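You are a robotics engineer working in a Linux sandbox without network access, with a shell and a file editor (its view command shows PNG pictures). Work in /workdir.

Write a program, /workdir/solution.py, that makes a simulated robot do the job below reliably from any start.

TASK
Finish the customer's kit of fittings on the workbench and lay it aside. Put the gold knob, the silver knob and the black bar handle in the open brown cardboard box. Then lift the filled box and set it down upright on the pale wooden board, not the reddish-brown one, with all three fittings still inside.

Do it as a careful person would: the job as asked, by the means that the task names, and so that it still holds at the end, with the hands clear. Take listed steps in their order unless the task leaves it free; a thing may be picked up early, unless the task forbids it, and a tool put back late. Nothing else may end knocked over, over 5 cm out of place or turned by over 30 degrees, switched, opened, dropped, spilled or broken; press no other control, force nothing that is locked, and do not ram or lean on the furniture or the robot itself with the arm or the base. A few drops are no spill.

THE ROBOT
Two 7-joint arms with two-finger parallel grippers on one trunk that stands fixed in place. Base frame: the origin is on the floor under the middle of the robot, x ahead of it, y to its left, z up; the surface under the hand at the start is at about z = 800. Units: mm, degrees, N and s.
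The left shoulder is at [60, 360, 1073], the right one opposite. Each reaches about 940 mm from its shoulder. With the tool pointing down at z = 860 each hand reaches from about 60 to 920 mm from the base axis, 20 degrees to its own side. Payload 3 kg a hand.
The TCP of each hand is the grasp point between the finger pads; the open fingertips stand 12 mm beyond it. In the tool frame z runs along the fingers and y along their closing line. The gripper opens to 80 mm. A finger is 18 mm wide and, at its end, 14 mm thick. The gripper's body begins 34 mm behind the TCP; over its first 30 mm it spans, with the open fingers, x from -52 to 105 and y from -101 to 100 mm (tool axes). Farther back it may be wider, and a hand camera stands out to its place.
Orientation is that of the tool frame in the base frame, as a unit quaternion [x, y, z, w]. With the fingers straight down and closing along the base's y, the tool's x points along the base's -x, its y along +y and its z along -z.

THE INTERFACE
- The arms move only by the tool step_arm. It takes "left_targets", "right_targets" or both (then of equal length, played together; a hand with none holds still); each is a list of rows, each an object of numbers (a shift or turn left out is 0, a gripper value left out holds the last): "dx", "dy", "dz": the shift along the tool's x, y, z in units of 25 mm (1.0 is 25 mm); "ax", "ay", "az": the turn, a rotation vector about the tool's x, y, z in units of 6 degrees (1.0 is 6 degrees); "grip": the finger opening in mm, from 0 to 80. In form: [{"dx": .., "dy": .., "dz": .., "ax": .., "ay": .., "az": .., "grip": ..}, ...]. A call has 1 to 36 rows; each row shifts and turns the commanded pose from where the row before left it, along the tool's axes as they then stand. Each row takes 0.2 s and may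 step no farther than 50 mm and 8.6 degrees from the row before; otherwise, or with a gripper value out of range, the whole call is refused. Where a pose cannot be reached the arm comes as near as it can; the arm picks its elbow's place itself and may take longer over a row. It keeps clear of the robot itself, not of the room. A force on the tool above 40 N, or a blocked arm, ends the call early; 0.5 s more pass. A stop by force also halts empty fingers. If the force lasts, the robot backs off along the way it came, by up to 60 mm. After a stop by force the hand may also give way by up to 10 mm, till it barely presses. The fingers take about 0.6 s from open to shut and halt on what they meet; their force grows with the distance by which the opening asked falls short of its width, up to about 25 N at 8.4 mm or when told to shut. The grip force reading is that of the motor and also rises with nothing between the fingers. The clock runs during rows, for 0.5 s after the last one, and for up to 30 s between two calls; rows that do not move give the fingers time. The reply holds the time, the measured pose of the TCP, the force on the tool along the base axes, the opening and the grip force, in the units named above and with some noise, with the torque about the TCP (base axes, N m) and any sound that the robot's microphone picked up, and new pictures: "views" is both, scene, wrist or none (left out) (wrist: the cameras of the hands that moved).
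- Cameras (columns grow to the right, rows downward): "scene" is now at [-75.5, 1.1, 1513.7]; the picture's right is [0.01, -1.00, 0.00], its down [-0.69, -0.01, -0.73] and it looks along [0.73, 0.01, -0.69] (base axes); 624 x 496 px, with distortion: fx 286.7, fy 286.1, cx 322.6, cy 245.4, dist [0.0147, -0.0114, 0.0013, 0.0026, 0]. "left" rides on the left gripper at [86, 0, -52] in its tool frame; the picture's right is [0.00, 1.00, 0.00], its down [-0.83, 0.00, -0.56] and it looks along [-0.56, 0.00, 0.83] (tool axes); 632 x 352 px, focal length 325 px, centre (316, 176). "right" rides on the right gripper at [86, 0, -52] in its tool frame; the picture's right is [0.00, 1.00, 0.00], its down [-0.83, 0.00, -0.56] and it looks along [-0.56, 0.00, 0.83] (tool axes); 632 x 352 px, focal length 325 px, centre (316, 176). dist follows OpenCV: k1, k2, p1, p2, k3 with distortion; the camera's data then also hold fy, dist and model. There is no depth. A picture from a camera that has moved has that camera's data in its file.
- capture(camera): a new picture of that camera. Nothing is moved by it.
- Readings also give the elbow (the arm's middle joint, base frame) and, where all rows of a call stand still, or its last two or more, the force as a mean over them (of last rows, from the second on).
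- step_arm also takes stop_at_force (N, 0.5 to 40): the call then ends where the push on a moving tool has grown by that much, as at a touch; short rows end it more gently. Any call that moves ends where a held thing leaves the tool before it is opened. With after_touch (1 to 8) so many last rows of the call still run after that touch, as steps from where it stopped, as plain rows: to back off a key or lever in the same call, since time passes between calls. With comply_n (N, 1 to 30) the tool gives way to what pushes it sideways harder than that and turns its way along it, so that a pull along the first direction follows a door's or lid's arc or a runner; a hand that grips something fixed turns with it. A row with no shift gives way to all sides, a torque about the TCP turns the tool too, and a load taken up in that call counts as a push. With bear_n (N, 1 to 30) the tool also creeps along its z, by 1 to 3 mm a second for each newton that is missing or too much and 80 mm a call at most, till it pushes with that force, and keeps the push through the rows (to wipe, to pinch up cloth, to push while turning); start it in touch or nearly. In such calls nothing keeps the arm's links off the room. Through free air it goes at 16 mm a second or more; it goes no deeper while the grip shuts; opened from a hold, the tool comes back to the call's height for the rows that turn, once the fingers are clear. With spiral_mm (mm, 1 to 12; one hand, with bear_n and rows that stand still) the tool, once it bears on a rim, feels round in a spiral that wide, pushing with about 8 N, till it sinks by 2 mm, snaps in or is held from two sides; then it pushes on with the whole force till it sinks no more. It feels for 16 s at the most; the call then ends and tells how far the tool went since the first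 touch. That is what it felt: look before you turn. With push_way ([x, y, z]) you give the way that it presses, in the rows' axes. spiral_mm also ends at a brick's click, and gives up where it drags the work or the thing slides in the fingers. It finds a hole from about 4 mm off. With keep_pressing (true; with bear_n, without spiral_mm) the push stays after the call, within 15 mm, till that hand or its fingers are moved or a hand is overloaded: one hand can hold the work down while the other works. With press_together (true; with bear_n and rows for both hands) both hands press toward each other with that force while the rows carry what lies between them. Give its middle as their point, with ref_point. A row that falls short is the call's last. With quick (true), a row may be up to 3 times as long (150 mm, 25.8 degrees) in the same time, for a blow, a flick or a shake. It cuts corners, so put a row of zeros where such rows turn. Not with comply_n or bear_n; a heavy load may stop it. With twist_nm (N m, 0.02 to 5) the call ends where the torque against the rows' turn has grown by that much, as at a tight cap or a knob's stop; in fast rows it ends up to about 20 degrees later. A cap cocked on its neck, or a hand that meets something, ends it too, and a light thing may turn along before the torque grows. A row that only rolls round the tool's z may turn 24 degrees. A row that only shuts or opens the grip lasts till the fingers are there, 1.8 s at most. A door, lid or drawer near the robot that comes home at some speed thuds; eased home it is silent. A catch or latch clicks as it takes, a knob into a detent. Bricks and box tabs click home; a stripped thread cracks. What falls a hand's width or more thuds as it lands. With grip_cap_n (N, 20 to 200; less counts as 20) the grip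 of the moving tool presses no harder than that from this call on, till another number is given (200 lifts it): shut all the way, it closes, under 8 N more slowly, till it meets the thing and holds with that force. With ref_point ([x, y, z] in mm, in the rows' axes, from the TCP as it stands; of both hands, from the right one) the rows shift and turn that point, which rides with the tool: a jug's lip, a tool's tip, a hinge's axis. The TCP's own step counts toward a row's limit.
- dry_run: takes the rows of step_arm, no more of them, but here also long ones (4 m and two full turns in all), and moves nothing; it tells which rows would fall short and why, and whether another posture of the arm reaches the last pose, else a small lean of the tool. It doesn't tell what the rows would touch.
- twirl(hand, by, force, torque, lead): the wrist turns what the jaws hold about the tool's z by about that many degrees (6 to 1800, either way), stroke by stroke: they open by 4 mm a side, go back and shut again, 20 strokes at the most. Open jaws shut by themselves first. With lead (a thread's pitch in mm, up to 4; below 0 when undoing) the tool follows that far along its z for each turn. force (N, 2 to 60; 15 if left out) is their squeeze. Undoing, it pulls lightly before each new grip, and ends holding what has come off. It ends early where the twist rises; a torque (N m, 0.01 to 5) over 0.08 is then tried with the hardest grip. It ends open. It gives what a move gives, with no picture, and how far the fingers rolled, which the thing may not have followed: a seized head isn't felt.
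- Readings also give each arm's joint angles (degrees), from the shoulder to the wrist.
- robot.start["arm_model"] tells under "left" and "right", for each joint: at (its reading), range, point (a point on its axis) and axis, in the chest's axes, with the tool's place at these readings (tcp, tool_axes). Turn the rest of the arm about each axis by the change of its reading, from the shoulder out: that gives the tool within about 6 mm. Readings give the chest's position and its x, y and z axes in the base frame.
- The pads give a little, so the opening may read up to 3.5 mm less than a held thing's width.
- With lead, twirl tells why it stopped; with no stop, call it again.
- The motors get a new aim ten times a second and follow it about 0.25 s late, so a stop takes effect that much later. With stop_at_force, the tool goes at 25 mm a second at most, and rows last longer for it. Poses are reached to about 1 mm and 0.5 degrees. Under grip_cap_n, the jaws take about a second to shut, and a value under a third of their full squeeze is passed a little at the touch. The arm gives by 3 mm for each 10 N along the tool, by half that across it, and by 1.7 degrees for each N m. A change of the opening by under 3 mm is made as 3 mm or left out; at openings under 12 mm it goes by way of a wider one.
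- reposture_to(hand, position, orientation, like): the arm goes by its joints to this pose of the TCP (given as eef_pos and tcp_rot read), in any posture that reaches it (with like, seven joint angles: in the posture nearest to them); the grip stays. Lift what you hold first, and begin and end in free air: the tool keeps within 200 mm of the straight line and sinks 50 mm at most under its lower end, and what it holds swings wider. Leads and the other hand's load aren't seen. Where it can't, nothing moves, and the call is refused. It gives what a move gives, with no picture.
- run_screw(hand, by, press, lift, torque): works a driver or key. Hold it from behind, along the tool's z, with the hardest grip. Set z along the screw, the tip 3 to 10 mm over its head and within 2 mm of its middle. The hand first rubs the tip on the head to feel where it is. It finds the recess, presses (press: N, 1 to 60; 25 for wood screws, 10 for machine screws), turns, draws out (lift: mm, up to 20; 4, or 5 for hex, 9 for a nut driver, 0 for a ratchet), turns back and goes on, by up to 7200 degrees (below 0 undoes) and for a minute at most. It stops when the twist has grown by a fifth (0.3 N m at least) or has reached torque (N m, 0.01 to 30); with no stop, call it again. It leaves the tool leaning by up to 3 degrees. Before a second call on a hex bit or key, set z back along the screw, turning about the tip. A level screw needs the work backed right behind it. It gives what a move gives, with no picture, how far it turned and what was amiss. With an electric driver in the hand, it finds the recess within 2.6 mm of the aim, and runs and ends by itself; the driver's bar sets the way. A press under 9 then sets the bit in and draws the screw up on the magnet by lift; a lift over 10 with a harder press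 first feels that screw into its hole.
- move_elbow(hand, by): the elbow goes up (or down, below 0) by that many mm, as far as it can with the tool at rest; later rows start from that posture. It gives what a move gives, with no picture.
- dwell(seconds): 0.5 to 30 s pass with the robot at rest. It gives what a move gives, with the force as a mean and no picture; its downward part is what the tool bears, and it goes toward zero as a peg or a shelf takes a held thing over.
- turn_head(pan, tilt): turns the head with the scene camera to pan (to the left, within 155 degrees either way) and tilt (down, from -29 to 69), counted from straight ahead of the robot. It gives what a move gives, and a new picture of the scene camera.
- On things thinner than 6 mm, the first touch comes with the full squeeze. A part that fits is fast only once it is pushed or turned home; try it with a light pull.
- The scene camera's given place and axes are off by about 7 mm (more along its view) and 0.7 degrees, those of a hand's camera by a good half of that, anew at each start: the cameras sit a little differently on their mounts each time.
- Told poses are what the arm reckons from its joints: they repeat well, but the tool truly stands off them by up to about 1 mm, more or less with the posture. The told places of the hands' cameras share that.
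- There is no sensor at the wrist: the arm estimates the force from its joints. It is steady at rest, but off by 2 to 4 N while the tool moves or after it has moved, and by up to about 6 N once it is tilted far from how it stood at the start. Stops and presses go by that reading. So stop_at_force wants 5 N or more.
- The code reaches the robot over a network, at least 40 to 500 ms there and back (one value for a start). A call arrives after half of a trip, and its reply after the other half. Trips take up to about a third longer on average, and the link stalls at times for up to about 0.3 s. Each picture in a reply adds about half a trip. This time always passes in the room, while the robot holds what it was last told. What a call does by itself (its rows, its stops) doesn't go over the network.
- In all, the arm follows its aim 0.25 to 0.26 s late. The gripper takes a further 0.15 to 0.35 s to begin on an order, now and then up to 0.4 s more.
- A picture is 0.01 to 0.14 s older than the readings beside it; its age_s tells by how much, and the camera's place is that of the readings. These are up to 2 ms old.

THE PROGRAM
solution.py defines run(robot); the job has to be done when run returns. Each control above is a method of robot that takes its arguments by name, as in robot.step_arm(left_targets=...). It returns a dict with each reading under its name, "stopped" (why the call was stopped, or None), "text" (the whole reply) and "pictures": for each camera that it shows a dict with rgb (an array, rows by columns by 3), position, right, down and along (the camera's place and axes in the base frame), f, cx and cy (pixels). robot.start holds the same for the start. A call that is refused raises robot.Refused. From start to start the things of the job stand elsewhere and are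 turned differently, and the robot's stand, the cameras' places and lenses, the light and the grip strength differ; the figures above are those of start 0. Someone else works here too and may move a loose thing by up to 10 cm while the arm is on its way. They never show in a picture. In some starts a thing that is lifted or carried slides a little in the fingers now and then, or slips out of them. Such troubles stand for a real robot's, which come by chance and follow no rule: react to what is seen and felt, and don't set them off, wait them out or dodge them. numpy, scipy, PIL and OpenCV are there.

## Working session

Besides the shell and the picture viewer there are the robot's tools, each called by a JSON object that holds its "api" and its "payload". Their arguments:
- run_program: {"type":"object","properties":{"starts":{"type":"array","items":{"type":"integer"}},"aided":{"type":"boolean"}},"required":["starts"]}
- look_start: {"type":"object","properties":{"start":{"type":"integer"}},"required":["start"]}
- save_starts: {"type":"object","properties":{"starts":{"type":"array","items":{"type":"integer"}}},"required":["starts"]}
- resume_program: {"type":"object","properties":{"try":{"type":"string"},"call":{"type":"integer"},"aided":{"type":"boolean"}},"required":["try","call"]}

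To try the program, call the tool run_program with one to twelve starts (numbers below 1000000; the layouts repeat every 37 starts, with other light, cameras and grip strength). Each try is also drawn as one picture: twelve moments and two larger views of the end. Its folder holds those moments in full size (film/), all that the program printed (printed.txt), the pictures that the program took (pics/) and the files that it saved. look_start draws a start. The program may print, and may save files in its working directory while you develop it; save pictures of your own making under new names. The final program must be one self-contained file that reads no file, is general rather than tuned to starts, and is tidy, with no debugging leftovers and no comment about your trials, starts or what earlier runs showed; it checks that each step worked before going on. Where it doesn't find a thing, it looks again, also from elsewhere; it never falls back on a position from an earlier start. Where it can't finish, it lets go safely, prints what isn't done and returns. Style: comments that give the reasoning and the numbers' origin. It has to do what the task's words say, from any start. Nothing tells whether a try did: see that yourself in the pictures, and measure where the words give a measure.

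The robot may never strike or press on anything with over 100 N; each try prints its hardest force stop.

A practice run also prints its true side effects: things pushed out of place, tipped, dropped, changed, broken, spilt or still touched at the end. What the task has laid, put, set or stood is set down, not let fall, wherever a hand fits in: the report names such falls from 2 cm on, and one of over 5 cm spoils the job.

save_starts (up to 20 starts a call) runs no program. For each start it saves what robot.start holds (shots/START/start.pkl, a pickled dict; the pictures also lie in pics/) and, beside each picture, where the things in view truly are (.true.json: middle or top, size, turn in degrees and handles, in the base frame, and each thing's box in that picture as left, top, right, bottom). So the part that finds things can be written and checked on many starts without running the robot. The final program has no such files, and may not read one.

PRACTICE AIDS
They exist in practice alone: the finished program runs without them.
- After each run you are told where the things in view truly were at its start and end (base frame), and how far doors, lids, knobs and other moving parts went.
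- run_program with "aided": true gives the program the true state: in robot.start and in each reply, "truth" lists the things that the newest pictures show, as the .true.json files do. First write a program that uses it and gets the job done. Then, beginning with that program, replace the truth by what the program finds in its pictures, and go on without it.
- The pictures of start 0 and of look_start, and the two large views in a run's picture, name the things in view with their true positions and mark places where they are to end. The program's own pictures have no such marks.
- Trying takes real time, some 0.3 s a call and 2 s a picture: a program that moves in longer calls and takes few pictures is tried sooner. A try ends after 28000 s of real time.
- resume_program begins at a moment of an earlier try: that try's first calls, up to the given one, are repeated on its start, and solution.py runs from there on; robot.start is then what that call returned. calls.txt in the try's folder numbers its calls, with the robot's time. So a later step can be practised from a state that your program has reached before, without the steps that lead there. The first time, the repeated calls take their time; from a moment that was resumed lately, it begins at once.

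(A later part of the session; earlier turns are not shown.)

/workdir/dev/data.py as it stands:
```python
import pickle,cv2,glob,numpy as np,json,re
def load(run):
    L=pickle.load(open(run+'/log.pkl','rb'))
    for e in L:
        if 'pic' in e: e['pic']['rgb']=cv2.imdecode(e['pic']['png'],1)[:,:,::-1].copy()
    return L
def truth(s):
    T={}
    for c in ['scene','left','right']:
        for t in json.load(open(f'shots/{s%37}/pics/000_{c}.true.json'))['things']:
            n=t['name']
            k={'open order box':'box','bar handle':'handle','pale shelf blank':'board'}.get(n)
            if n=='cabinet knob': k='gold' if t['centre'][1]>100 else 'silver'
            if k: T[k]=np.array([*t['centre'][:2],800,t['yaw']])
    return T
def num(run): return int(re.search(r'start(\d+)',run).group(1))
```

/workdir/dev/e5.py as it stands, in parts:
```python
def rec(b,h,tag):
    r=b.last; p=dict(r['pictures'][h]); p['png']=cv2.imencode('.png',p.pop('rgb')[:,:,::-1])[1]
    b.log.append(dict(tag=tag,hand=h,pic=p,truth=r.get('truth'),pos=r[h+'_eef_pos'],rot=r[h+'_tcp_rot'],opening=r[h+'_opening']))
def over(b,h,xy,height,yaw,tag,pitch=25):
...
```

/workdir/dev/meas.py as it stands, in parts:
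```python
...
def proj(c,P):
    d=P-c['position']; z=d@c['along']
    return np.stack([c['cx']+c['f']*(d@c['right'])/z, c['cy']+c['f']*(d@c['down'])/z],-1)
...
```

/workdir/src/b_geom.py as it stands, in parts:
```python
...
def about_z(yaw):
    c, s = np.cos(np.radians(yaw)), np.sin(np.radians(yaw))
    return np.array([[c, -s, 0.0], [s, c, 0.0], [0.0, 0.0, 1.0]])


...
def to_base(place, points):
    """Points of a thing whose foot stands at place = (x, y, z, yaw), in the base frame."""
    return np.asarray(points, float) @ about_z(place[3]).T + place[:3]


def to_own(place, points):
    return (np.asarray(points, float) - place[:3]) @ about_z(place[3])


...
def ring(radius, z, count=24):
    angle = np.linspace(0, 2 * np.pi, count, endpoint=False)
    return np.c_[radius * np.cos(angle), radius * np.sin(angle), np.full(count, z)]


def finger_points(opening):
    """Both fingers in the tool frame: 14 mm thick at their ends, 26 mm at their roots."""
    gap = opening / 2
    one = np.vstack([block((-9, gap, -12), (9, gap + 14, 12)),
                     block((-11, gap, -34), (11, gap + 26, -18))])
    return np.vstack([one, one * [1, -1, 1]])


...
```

View /workdir/dev/t.png

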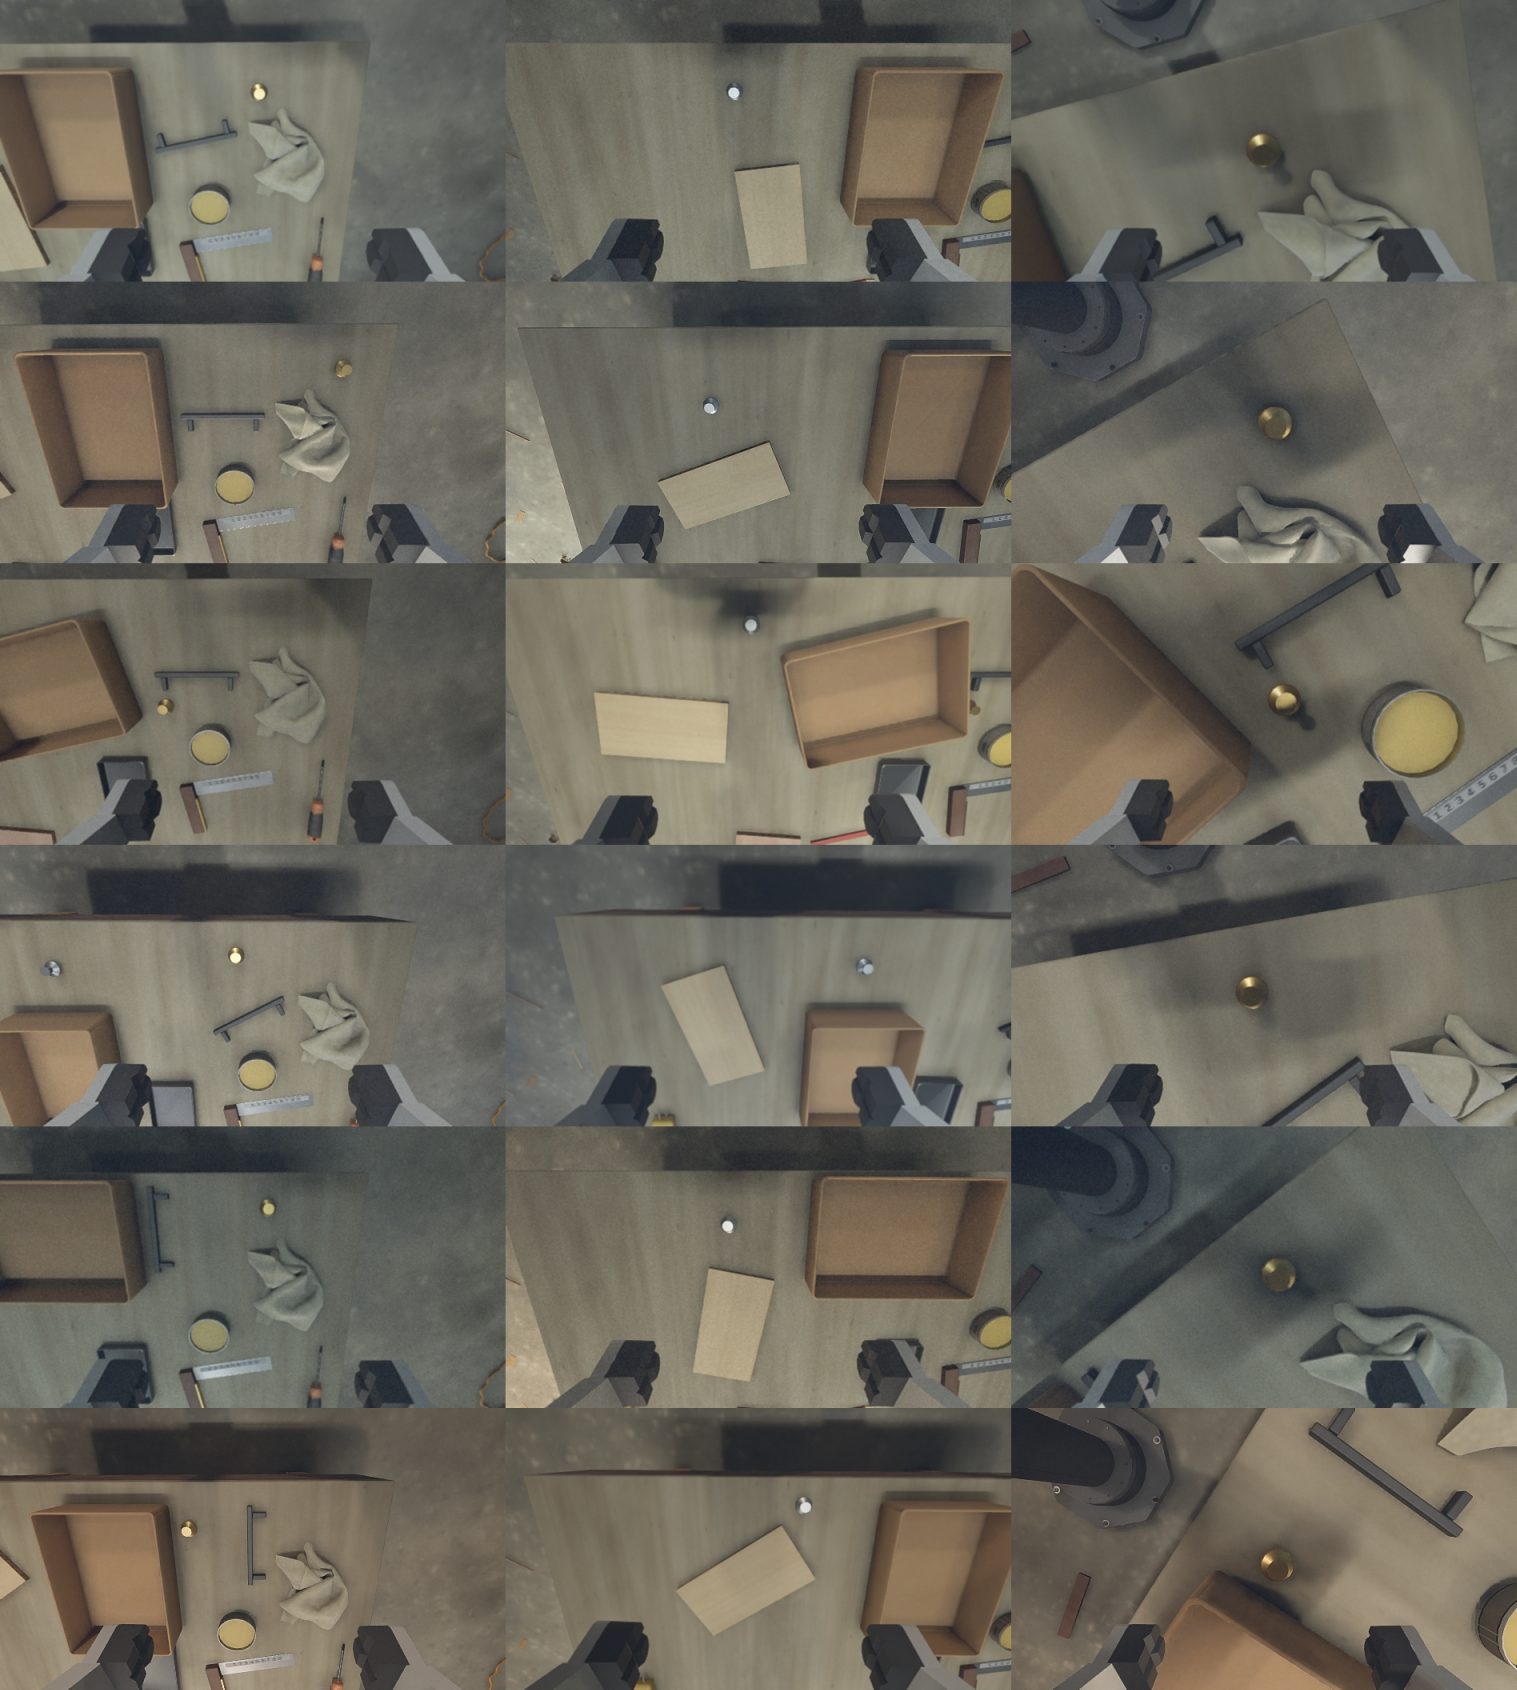

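```bash
cd /workdir; cat > src/c_shapes.py <<'E'


# ---------------------------------------------------------------------------- edge models

# Points along a solid's convex edges, with the edge's direction, the outward normals of the
# two faces that meet there, and the length of edge that each point stands for.
Edges = namedtuple("Edges", "point tangent normal_a normal_b length")


def loft(rings, spacing):
    """The edges of the solid that joins these counter-clockwise rings, from its foot up."""
    rings = np.array(rings, float)
    rings = np.concatenate([rings[:1] * 0 + rings[0].mean(axis=0), rings,
                            rings[-1:] * 0 + rings[-1].mean(axis=0)])
    ahead = np.roll(rings, -1, axis=1)
    normal = np.cross(ahead[1:] - rings[:-1], rings[1:] - ahead[:-1])
    normal /= np.linalg.norm(normal, axis=-1, keepdims=True)
    middle = (rings[:-1] + rings[1:] + ahead[:-1] + ahead[1:]) / 4
    rows = []
    for i, k in product(range(1, len(rings) - 1), range(rings.shape[1])):
        sides = [(ahead[i, k], (i - 1, k))]
        if i < len(rings) - 2:
            sides.append((rings[i + 1, k], (i, k - 1)))
        for end, other in sides:
            start, span = rings[i, k], end - rings[i, k]
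            if (middle[other] - start) @ normal[i, k] > 0:
                continue
            length = np.linalg.norm(span)
            count = int(np.ceil(length / spacing))
            rows += [(start + span * (j + 0.5) / count, span / length, normal[i, k],
                      normal[other], length / count) for j in range(count)]
    return Edges(*map(np.array, zip(*rows)))


def rectangle(half, z, middle=(0, 0)):
    return [(middle[0] + i * half[0], middle[1] + j * half[1], z)
            for i, j in ((1, 1), (-1, 1), (-1, -1), (1, -1))]


def laid(edges, about_x, middle):
    """The solid tipped about its x axis, resting on z = 0 with this point over the origin."""
    turn = Rotation.from_euler("x", about_x, degrees=True).as_matrix()
    point = (edges.point - middle) @ turn.T
    point[:, 2] -= point[:, 2].min()
    return Edges(point, *(v @ turn.T for v in edges[1:4]), edges.length)


BOX_EDGES = loft([rectangle(BOX, 0), rectangle(BOX, BOX_HEIGHT), rectangle(BOX - WALL, BOX_HEIGHT),
                  rectangle(BOX - WALL, WALL)], 6)
BOARD_EDGES = loft([rectangle(BOARD, 0), rectangle(BOARD, BOARD_HEIGHT)], 5)
# The handle's origin lies under the middle of its bar, and its posts point along y.
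POST = np.array([POST_HALF, (POST_END - BAR[1]) / 2])
POST_MIDDLES = [(side * POST_AT, BAR[1] + POST[1]) for side in (-1, 1)]
HANDLE_EDGES = Edges(*map(np.concatenate, zip(
    loft([rectangle(BAR, 0), rectangle(BAR, 2 * BAR[2])], 4),
    *(loft([rectangle(POST, BAR[2] - POST_HALF, m), rectangle(POST, BAR[2] + POST_HALF, m)], 2)
      for m in POST_MIDDLES))))
# A knob stands on its head; above that come its shoulder, its stem and its flared foot.
KNOB_EDGES = loft([ring(r, z) for r, z in ((13, 0), (KNOB_HEAD, 3), (KNOB_HEAD, 6), (6, 11),
                                           (6, 22), (KNOB_FOOT, KNOB_HEIGHT))], 2)
E
cat > src/d_view.py <<'E'


# ---------------------------------------------------------------------------- pictures

def tones(rgb):
    """Log brightness, redness and yellowness: exposure and colour cast only shift these."""
    r, g, b = np.log(rgb.astype(np.float32) + 12).transpose(2, 0, 1)
    return np.dstack([(r + g + b) / 3, r - g, (r + g) / 2 - b])


def edge_field(image, blur):
    """Each pixel's edge as a vector of twice its angle, near 1 long on the ridge of a clear edge.

    Colour counts double, since shadows hardly change it. An edge is measured against its
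    surroundings, so that one glaring edge can't outvote the rest of an outline."""
    smooth = cv2.GaussianBlur(image * np.float32([1, 2, 2]), (0, 0), blur)
    gx, gy = (cv2.Sobel(smooth, cv2.CV_32F, i, 1 - i, scale=1 / 8) for i in (1, 0))
    field = np.dstack([(gx * gx - gy * gy).sum(axis=2), 2 * (gx * gy).sum(axis=2)])
    strength = np.sqrt(np.linalg.norm(field, axis=2)) + 1e-6
    around = cv2.GaussianBlur(strength, (0, 0), 2.5 * blur)
    return field / (strength * (1.5 * around + 0.02))[..., None]


def sample(image, pixels):
    """The image between its pixels; 0 outside it."""
    flat = pixels.reshape(-1, 2).astype(np.float32)
    grid = np.resize(flat, (-(-len(flat) // 1024), 1024, 2))
    values = cv2.remap(image, grid, None, cv2.INTER_LINEAR)
    return values.reshape(-1, *image.shape[2:])[:len(flat)].reshape(
        *pixels.shape[:-1], *image.shape[2:])


class View:
    """One picture of a hand camera, with that camera's place."""

    def __init__(self, picture, mount_error=(0, 0, 0)):
        self.axes = np.array([picture["right"], picture["down"], picture["along"]], float)
        self.eye = np.array(picture["position"], float) + np.asarray(mount_error) @ self.axes
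        self.focal, self.centre = picture["f"], np.array([picture["cx"], picture["cy"]]) - 0.5
        self.tones = tones(picture["rgb"])
        self.field = edge_field(self.tones, 1.2)
        self.free = np.ones(self.tones.shape[:2], np.float32)

    def project(self, points):
        seen = (points - self.eye) @ self.axes.T
        return self.centre + self.focal * seen[..., :2] / np.maximum(seen[..., 2:], 1)

    def grain(self, point):
        """The mm that a pixel spans at this point."""
        return np.linalg.norm(point[:3] - self.eye) / self.focal

    def outline(self, edges, place):
        """The model's edge points on its outline from here, their directions and lengths."""
        sight = to_own(place, self.eye) - edges.point
        on = (sight * edges.normal_a).sum(axis=1) * (sight * edges.normal_b).sum(axis=1) < 0
        points = to_base(place, edges.point[on])
        pixels = self.project(points)
        span = self.project(points + edges.tangent[on] @ about_z(place[3]).T) - pixels
        angle = 2 * np.arctan2(span[:, 0], -span[:, 1])
        weight = edges.length[on] * np.linalg.norm(span, axis=1)
        shown = sample(self.free, pixels) > 0.9
        return (edges.point[on][shown], np.c_[np.cos(angle), np.sin(angle)][shown],
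                weight[shown] / weight.sum())
E
cat > dev/cal.py <<'E'
import sys; sys.path.insert(0,'dev')
from data import *
for f in ('a_head','b_geom','c_shapes','d_view'): exec(open(f'src/{f}.py').read())
from scipy.optimize import minimize
def models(T):
    h=T['handle'].copy(); h[3]+=180; h[:3]=to_base(h,[0,-13,0])
    return [(BOX_EDGES,T['box']),(BOARD_EDGES,T['board']),(HANDLE_EDGES,h),(KNOB_EDGES,T['gold']),(KNOB_EDGES,T['silver'])]
def calib(L,T,hand):
    data=[]
    for e in L:
        if e['hand']!=hand: continue
        v=View(e['pic']); v.free[285:]=0
        for E,p in models(T):
            P,D,W=v.outline(E,p)
            if len(P): data.append((v,(to_base(p,P)-v.eye)@v.axes.T,D,W))
    x=np.zeros(6)
    for blur in (5,2.5,1,0):
        F={id(v):(cv2.GaussianBlur(v.field,(0,0),blur) if blur else v.field) for v,*_ in data}
        def cost(x):
            R=Rotation.from_rotvec(np.radians(x[3:]/5)).as_matrix(); s=0
            for v,P,D,W in data:
                Q=(P-x[:3])@R; px=v.centre+v.focal*Q[:,:2]/Q[:,2:]
                s+=((sample(F[id(v)],px)*D).sum(1)*W).sum()
            return -s/sum(W.sum() for *_,W in data)
        r=minimize(cost,x,method='Nelder-Mead',options=dict(initial_simplex=np.vstack([x,x+np.eye(6)*(1+blur*.6)]),xatol=.05,fatol=1e-4)); x=r.x
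    return x*[1,1,1,.2,.2,.2],-r.fun
if __name__=='__main__':
    C={}
    for run in sorted(glob.glob('runs/007_*')):
        L=load(run); T=truth(num(run))
        for hand in ('left','right'):
            x,s=calib(L,T,hand); C[num(run),hand]=x; print(num(run),hand,x.round(2),round(s,2))
    pickle.dump(C,open('dev/cal.pkl','wb')); A=np.array(list(C.values())); print(A.mean(0),A.std(0))
E
time python3 dev/cal.py
```

```text
37 left [-2.89  1.05  8.88  0.11 -0.13  0.13] 0.63
37 right [-3.32 -0.54  0.81 -0.5   0.25 -0.1 ] 0.69
38 left [ 1.31  4.58 -8.46  0.12 -0.13 -0.11] 0.73
38 right [ 3.01 -2.26 -5.73  0.09 -0.39 -0.13] 0.61
39 left [-4.03 -2.    1.59 -0.72  0.1  -0.07] 0.7
39 right [-1.03 -3.42 -3.48 -0.3  -0.24  0.19] 0.71
40 left [-2.11 -6.68  1.37  0.5  -0.17  0.5 ] 0.68
40 right [-1.37 -0.35  0.47 -0.32 -0.31 -0.27] 0.56
46 left [-1.02 -1.08 -7.78 -0.06 -0.49  0.1 ] 0.64
46 right [-1.61 -3.19  2.06  0.03 -0.03  0.07] 0.62
47 left [-3.12  1.28 -5.83  0.02  0.27  0.08] 0.6
47 right [ 0.81  0.83 -0.14 -0.16  0.28 -0.18] 0.68
48 left [ 0.02  1.14 -1.44  0.74 -0.1  -0.12] 0.65
48 right [ 0.79 -0.98 -1.74 -0.37  0.05 -0.23] 0.62
50 left [-4.39  1.96  1.19  0.04 -0.56  0.51] 0.62
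50 right [-0.51  2.53 -1.39  0.22  0.31 -0.31] 0.58
53 left [ 0.48 -5.04  2.93 -0.17 -0.16 -0.13] 0.62
53 right [ 0.11  0.21 -3.93 -0.15 -0.18  0.13] 0.68
58 left [-2.76 -0.3   5.92  0.   -0.09  0.04] 0.62
58 right [ 1.95  1.41  5.59 -0.21 -0.09 -0.2 ] 0.62
59 left [ 0.68  1.66  0.2  -0.2  -0.62  0.07] 0.73
59 right [ 1.77  4.49  5.63 -0.22 -0.37 -0.41] 0.6
71 left [ 1.45 -3.59  1.45 -0.12 -0.19 -0.15] 0.7
71 right [ 0.2   1.27  1.   -0.01  0.14 -0.08] 0.63
[-0.64932906 -0.29306555 -0.03475455 -0.06851101 -0.11818266 -0.02796691] [1.99158437 2.71552543 4.24738739 0.29526087 0.25604283 0.22036555]
real	0m9.996s
user	0m8.959s
sys	0m0.527s
```

```bash
cd /workdir; cat > dev/fing.py <<'E'
from cal import *
C=pickle.load(open('dev/cal.pkl','rb'))
Y,Z=np.meshgrid(np.arange(-75,75,.1),np.arange(20,-15,-.1)); acc=[];one=[]
for run in sorted(glob.glob('runs/007_*')):
    L=load(run)
    for e in L:
        x=C[num(run),e['hand']]; v=View(e['pic'],x[:3]); v.axes=Rotation.from_rotvec(np.radians(x[3:])).as_matrix().T@v.axes
        R=Rotation.from_quat(e['rot']).as_matrix()
        P=np.dstack([Y*0+9,Y,Z])@R.T+e['pos']
        acc.append(sample(e['pic']['rgb'],v.project(P))[:,:,::-1])
        if e['tag']=='survey': one.append(acc[-1])
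print(e['opening'],(v.eye-e['pos'])@R)
ims=[np.mean(acc,0).astype(np.uint8),one[0],one[5],one[10]]
for im in ims:
    im[:]=np.clip((im/255.)**.7*300,0,255)
    for y in range(-70,75,5): im[::6,int((y+75)*10)]=(0,255,255); cv2.putText(im,str(y),(int((y+75)*10),10),0,.35,(0,0,255))
    for z in range(-10,20,5): im[int((20-z)*10),::6]=(0,255,255); cv2.putText(im,str(z),(0,int((20-z)*10)),0,.35,(0,0,255))
cv2.imwrite('dev/t.png',np.vstack(ims))
E
python3 dev/fing.py
```

```text
80.0 [ 84.89682954   1.01472421 -51.23552404]Traceback (most recent call last):
  File "/workdir/dev/fing.py", line 16, in <module>
    for y in range(-70,75,5): im[::6,int((y+75)*10)]=(0,255,255); cv2.putText(im,str(y),(int((y+75)*10),10),0,.35,(0,0,255))
                                                                  ~~~~~~~~~~~^^^^^^^^^^^^^^^^^^^^^^^^^^^^^^^^^^^^^^^^^^^^^^^
cv2.error: OpenCV(4.12.0) :-1: error: (-5:Bad argument) in function 'putText'
> Overload resolution failed:
>  - Layout of the output array img is incompatible with cv::Mat
>  - Expected Ptr<cv::UMat> for argument 'img'
```

View /workdir/dev/t.png

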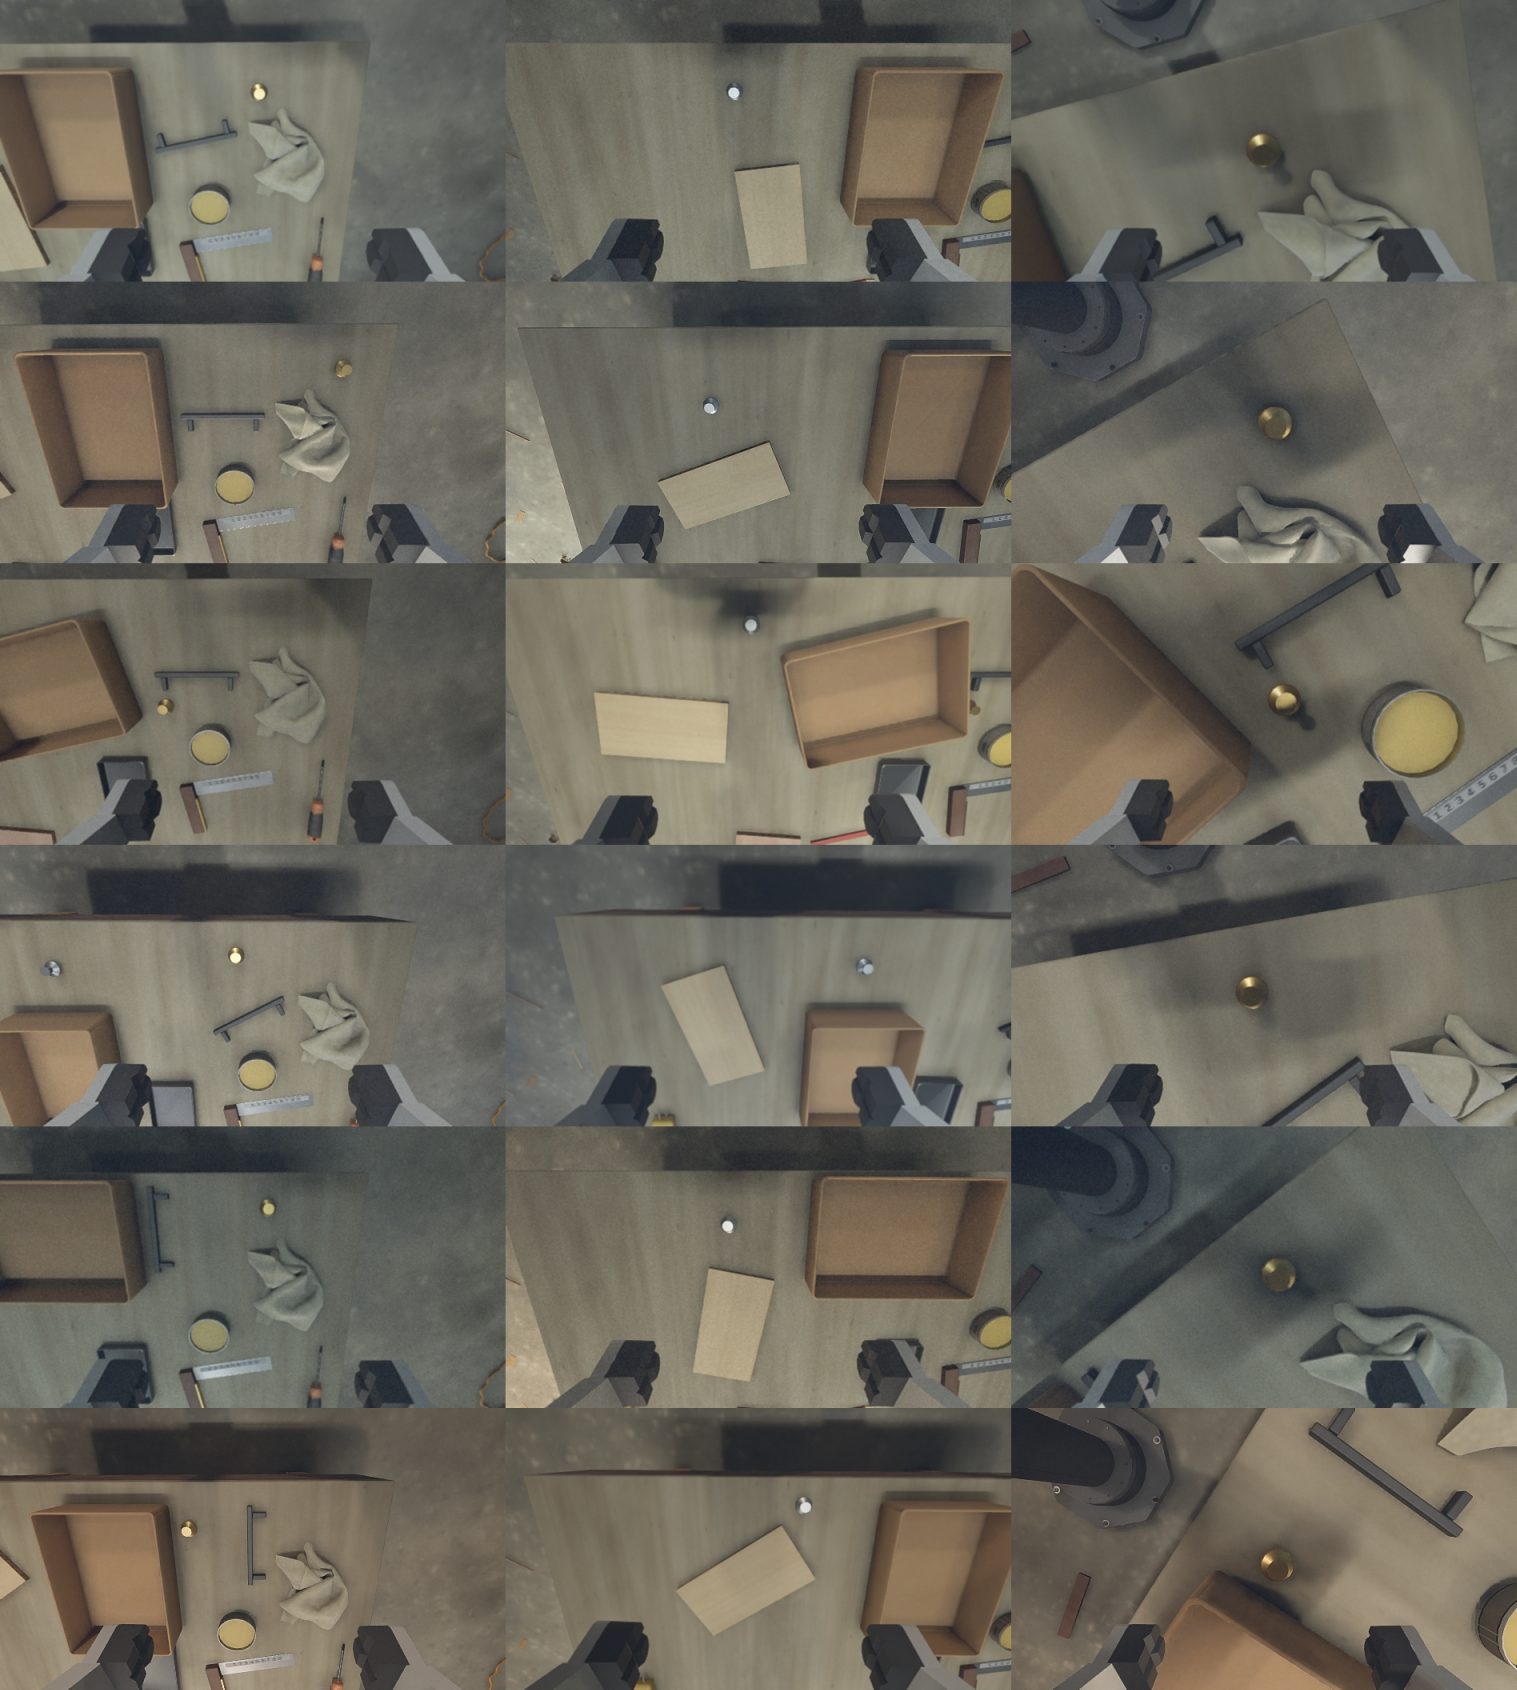

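```bash
cd /workdir; sed -i 's/^ims=\[np.mean(acc,0).astype(np.uint8),one\[0\],one\[5\],one\[10\]\]/ims=[np.ascontiguousarray(i) for i in (np.mean(acc,0).astype(np.uint8),one[5])]/' dev/fing.py; python3 dev/fing.py
```

```text
80.0 [ 84.89682954   1.01472421 -51.23552404]
```

View /workdir/dev/t.png

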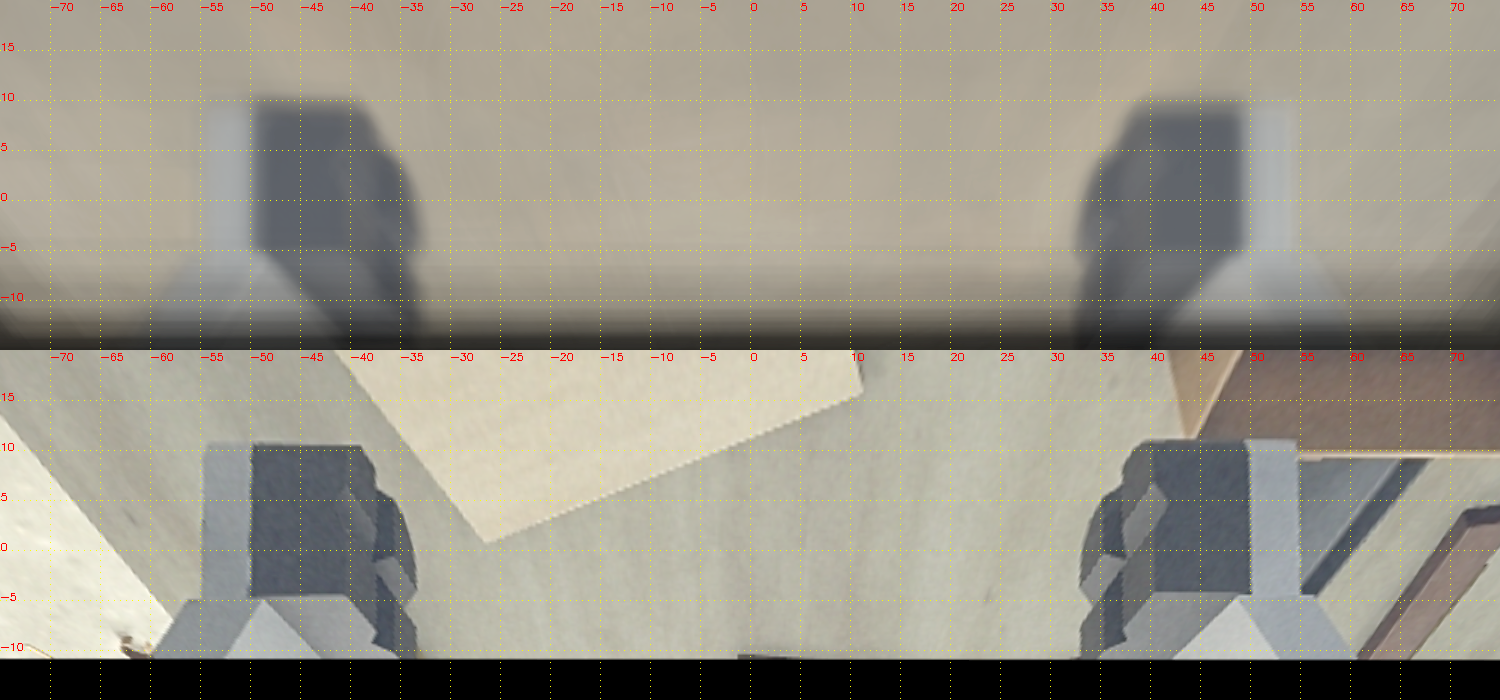

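```bash
cd /workdir; cat > src/d_view.py <<'E'


# ---------------------------------------------------------------------------- pictures

def tones(rgb):
    """Log brightness, redness and yellowness: exposure and colour cast only shift these."""
    r, g, b = np.log(rgb.astype(np.float32) + 12).transpose(2, 0, 1)
    return np.dstack([(r + g + b) / 3, r - g, (r + g) / 2 - b])


def edge_field(image, blur=1.2):
    """Each pixel's edge as a vector of twice its angle, near 1 long on the ridge of a clear edge.

    Colour counts double, since shadows hardly change it. An edge is measured against its
    surroundings, so that one glaring edge can't outvote the rest of an outline."""
    smooth = cv2.GaussianBlur(image * np.float32([1, 2, 2]), (0, 0), blur)
    gx, gy = (cv2.Sobel(smooth, cv2.CV_32F, i, 1 - i, scale=1 / 8) for i in (1, 0))
    field = np.dstack([(gx * gx - gy * gy).sum(axis=2), 2 * (gx * gy).sum(axis=2)])
    strength = np.sqrt(np.linalg.norm(field, axis=2)) + 1e-6
    around = cv2.GaussianBlur(strength, (0, 0), 2.5 * blur)
    return field / (strength * (1.5 * around + 0.02))[..., None]


def across(directions):
    """What edge_field holds on an edge that runs in these directions."""
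    angle = 2 * np.arctan2(directions[..., 0], -directions[..., 1])
    return np.stack([np.cos(angle), np.sin(angle)], axis=-1)


def sample(image, pixels):
    """The image between its pixels; 0 outside it."""
    flat = pixels.reshape(-1, 2).astype(np.float32)
    grid = np.resize(flat, (len(flat) // 1024 + 1, 1024, 2))
    values = cv2.remap(image, grid, None, cv2.INTER_LINEAR).reshape(-1, *image.shape[2:])
    return values[:len(flat)].reshape(*pixels.shape[:-1], *image.shape[2:])


class View:
    """One picture of a hand camera, with that camera's place.

    mount is how far the camera truly sits off its told place, along its own axes. The mask
    `free` leaves out the picture's border and the fingers."""

    def __init__(self, reply, hand, mount):
        picture = reply["pictures"][hand]
        self.axes = np.array([picture["right"], picture["down"], picture["along"]], float)
        self.eye = np.array(picture["position"], float) + mount @ self.axes
        self.focal, self.centre = picture["f"], np.array([picture["cx"], picture["cy"]]) - 0.5
        self.hand, self.tcp = hand, np.array(reply[f"{hand}_eef_pos"], float)
        self.tool = Rotation.from_quat(reply[f"{hand}_tcp_rot"]).as_matrix()
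        self.tones = tones(picture["rgb"])
        self.field = edge_field(self.tones)
        self.free = np.zeros(self.tones.shape[:2], np.float32)
        self.free[3:-3, 3:-3] = 1
        for finger in np.split(finger_points(reply[f"{hand}_opening"]), 2):
            self.hide(self.tcp + finger @ self.tool.T)

    def project(self, points):
        seen = (points - self.eye) @ self.axes.T
        return self.centre + self.focal * seen[..., :2] / np.maximum(seen[..., 2:], 1)

    def grain(self, point):
        """The mm that a pixel spans at this point."""
        return np.linalg.norm(point[:3] - self.eye) / self.focal

    def cover(self, points):
        """A mask of the pixels that the hull of these points covers, a little enlarged."""
        mask = np.zeros(self.free.shape, np.uint8)
        cv2.fillConvexPoly(mask, cv2.convexHull(np.int32(self.project(points))), 1)
        return cv2.dilate(mask, np.ones((7, 7), np.uint8)) > 0

    def hide(self, points):
        self.free[self.cover(points)] = 0

    def tone(self, points):
        """The median tones at those of these points that the picture shows."""
        pixels = self.project(points)
        values = sample(self.tones, pixels)[sample(self.free, pixels) > 0.9]
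        return np.median(values, axis=0) if len(values) else np.full(3, np.nan)

    def outline(self, edges, place):
        """The model's outline as seen from here: its points, and the edges expected at them.

        The second is weighted by length, so that the whole outline would sum to 1."""
        sight = to_own(place, self.eye) - edges.point
        on = (sight * edges.normal_a).sum(axis=1) * (sight * edges.normal_b).sum(axis=1) < 0
        points = to_base(place, edges.point[on])
        pixels = self.project(points)
        span = self.project(points + edges.tangent[on] @ about_z(place[3]).T) - pixels
        weight = edges.length[on] / edges.length[on].sum() * (sample(self.free, pixels) > 0.9)
        return edges.point[on][weight > 0], (across(span) * weight[:, None])[weight > 0]


def mount_error(views):
    """Where a hand camera truly sits, from where its pictures show the open fingers.

    The side of each finger that faces the camera (x = 9) has a dark pad that ends at z = 10 and
    borders on bright steel at y = 49.5. The search covers three times the stated error."""
    run = np.linspace(0, 1, 8)
    border = np.c_[np.full(8, 9), np.full(8, 49.5), 9 - 11 * run]
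    tip = np.c_[np.full(8, 9), 41 + 7.5 * run, np.full(8, 10)]
    edge, brighter = np.vstack([border, tip]), np.repeat([[0, 0.5, 0], [0, 0, 0.7]], 8, axis=0)
    edge, brighter = (np.vstack([v, v * [1, -1, 1]]) for v in (edge, brighter))
    best = np.zeros(3)
    for step, count in ((0.6, (17, 17, 26)), (0.15, (5, 5, 8))):
        shifts = best + step * np.array(list(product(*(range(-n, n + 1) for n in count))))
        score = np.zeros(len(shifts))
        for view in views:
            light = cv2.GaussianBlur(view.tones[..., 0], (0, 0), 1.2)
            bright, dark = (sample(light, view.project(
                view.tcp + side @ view.tool.T - (shifts @ view.axes)[:, None]))
                for side in (edge + brighter, edge - brighter))
            score += (np.tanh((bright - dark) / 0.4) * (np.minimum(bright, dark) > 2)).sum(axis=1)
        best = shifts[score.argmax()]
    return best
E
cat > dev/common.py <<'E'
import sys; sys.path.insert(0,'dev')
from data import *
for f in ('a_head','b_geom','c_shapes','d_view','e_find'):
    try: exec(compile(open(f'src/{f}.py').read(),f,'exec'))
    except FileNotFoundError: pass
def reply(e):
    h=e['hand']; return {'pictures':{h:e['pic']},h+'_eef_pos':e['pos'],h+'_tcp_rot':e['rot'],h+'_opening':e['opening']}
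def fixT(T):
    h=T['handle'].copy(); h[3]+=180; h[:3]=to_base(h,[0,-13,0]); T['handle']=h; return T
E
cat > dev/cal2.py <<'E'
from common import *
import time
C=pickle.load(open('dev/cal.pkl','rb')); D=[];M={}
for run in sorted(glob.glob('runs/007_*')):
    L=load(run)
    for hand in ('left','right'):
        t=time.time()
        ms=np.array([mount_error([View(reply(e),hand,np.zeros(3))]) for e in L if e['hand']==hand])
        x=C[num(run),hand]
        eq=x[:3]-np.cross(np.radians(x[3:]),[0,35,95])
        print(num(run),hand,(ms[0]-eq).round(1),np.ptp(ms,axis=0).round(1),round(time.time()-t,1)); D.append(ms[0]-eq); M[num(run),hand]=ms[0]
print(np.mean(D,0),np.std(D,0)); pickle.dump(M,open('dev/mount.pkl','wb'))
E
python3 dev/cal2.py
```

```text
37 left [-0.4 -2.1 -1.2] [0.3 1.6 0.8] 1.1
37 right [0.5 3.6 0.5] [0.4 1.8 1. ] 1.0
38 left [ 0.5 -1.2  1.3] [1.  0.9 0.5] 0.9
38 right [-1.5 -1.6 -0.2] [0.8 1.5 0.5] 1.0
39 left [0.8 3.6 1.4] [1.3 0.9 0.1] 1.0
39 right [-1.1  1.7 -0.2] [1.3 0.3 1. ] 1.0
40 left [-0.7 -2.7  0.3] [0.4 1.5 0.4] 1.0
40 right [-0.3  1.6  0.7] [0.4 1.4 0.7] 1.0
46 left [-1.5 -0.6 -0.1] [2.1 1.6 5.4] 1.1
46 right [-0.7  0.9  0.5] [1.3 1.7 0.3] 1.0
47 left [-0.1 -1.  -0.2] [1.5 0.6 0.5] 1.0
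47 right [ 1.9  0.5 -0.6] [1.5 1.3 0.6] 1.0
48 left [ 0.6 -3.1  0.2] [0.4 1.6 0.6] 1.1
48 right [ 0.8  1.3 -0.9] [0.8 1.3 1. ] 0.9
50 left [-3.9 -1.1  0.6] [1.2 1.5 0.5] 0.9
50 right [ 2.6 -0.5  1.4] [1.  1.  0.9] 0.9
53 left [0.4 1.  0.1] [1.5 0.8 0.9] 0.9
53 right [-1.2  2.3  2.2] [1.5 1.3 0.7] 0.9
58 left [-1.2 -2.   0.4] [0.7 0.8 0.7] 1.0
58 right [0.1 2.5 0.6] [0.8 1.5 0.9] 1.0
59 left [-2.6  0.6 -0. ] [1.2 0.  0.3] 0.9
59 right [-0.3  0.4  0.8] [1.2 0.3 0.8] 0.9
71 left [-0.9 -1.   0.6] [1.2 0.6 0.6] 0.9
71 right [ 1.6 -0.2 -0.1] [1.4 0.4 0.4] 1.0
[-0.2857912   0.1191611   0.34915355] [1.38619929 1.83449387 0.74090906]
```

```bash
cd /workdir; cat > dev/cal3.py <<'E'
from common import *
C=pickle.load(open('dev/cal.pkl','rb'));M=pickle.load(open('dev/mount.pkl','rb'))
D=[M[k]-(x[:3]+np.cross(np.radians(x[3:]),[0,35,95])) for k,x in C.items()]; print(np.mean(D,0),np.std(D,0))
for run in sorted(glob.glob('runs/007_*'))[:3]:
    L=load(run)
    for e in sorted(L,key=lambda e:e['hand']):
        v=View(reply(e),e['hand'],np.zeros(3)); m=mount_error([v])
        print(e['hand'],e['tag'],((v.eye-v.tcp)@v.tool).round(1),(v.axes@v.tool)[2].round(3),m.round(1),((v.eye+m@v.axes-v.tcp)@v.tool).round(1))
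E
python3 dev/cal3.py
```

```text
[ 0.07194932 -0.10803     0.43285554] [0.65582212 1.10687034 0.85512847]
left survey [ 86.    0.8 -52.4] [-0.563  0.001  0.827] [-3.  -0.9  7.6] [ 82.4  -2.2 -45.5]
left gold [ 85.8   0.8 -52.1] [-0.562 -0.001  0.827] [-2.7 -0.9  7.4] [ 82.4  -1.9 -45.5]
left handle [ 87.1   0.7 -51.7] [-0.562  0.001  0.827] [-2.8  0.4  8.1] [ 82.2  -2.2 -45.2]
left box [ 87.3   0.4 -51.8] [-0.562  0.     0.828] [-2.7  0.8  8.1] [ 82.1  -2.3 -45.5]
right survey [ 87.    0.5 -51.2] [-0.562  0.     0.827] [-3.3  2.2  1.6] [ 84.2  -2.8 -51.1]
right silver [ 86.    1.  -51.2] [-0.564 -0.     0.826] [-3.6  1.2  1.3] [ 84.3  -2.6 -50.8]
right board [ 87.3   0.4 -51.3] [-0.564 -0.     0.826] [-3.2  2.1  2.1] [ 84.4  -2.7 -50.7]
right box [ 85.2   0.6 -51.5] [-0.563  0.     0.826] [-3.3  0.4  1. ] [ 84.2  -2.7 -50.9]
left survey [ 86.9  -0.7 -52.1] [-0.563 -0.002  0.827] [ 1.9  3.6 -7.2] [ 87.9   1.3 -60.1]
left gold [ 86.8  -0.5 -51.8] [-0.564 -0.001  0.826] [ 1.6  3.4 -7.4] [ 88.1   1.2 -59.8]
left handle [ 86.1  -0.8 -52.2] [-0.563  0.001  0.827] [ 1.6  2.7 -7.4] [ 88.    0.8 -59.8]
left box [ 86.    0.  -52.5] [-0.562 -0.     0.827] [ 0.9  2.7 -7.6] [ 88.1   0.9 -60.3]
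right survey [ 85.4  -0.6 -51.6] [-0.564 -0.001  0.826] [ 2.1 -3.7 -6. ] [ 91.9   1.5 -54.5]
right silver [ 85.8  -0.9 -51.6] [-0.562 -0.001  0.827] [ 2.2 -3.2 -5.7] [ 91.6   1.3 -54.5]
right board [ 85.6  -0.1 -51.6] [-0.563 -0.001  0.827] [ 1.5 -3.4 -5.8] [ 91.8   1.4 -54.5]
right box [ 86.6  -0.6 -51. ] [-0.563 -0.001  0.826] [ 2.1 -2.2 -6.2] [ 91.9   1.5 -54.8]
left survey [ 86.6  -1.1 -51.9] [-0.562  0.002  0.827] [-3.4  0.4  3.4] [ 84.2  -4.5 -49.3]
left gold [ 85.8  -1.  -52.4] [-0.561  0.001  0.828] [-3.3 -0.3  3.3] [ 84.2  -4.3 -49.5]
left handle [ 85.7  -0.5 -52.4] [-0.561  0.001  0.828] [-4.  -0.4  3.4] [ 84.1  -4.5 -49.3]
left box [ 85.8   0.2 -52.5] [-0.561 -0.     0.828] [-4.6 -0.3  3.4] [ 84.1  -4.5 -49.5]
right survey [ 85.3   0.  -51.2] [-0.563  0.002  0.827] [-1.6 -2.2 -3.4] [ 89.1  -1.7 -52.7]
right silver [ 85.5  -0.5 -51.6] [-0.563  0.001  0.827] [-0.9 -2.2 -2.8] [ 88.9  -1.4 -52.7]
right board [ 85.2   0.2 -51.3] [-0.562  0.002  0.827] [-1.8 -2.2 -3.4] [ 89.   -1.6 -52.8]
right box [ 86.   -1.  -51.4] [-0.563  0.     0.827] [-0.4 -1.9 -2.4] [ 88.9  -1.4 -52.3]
```

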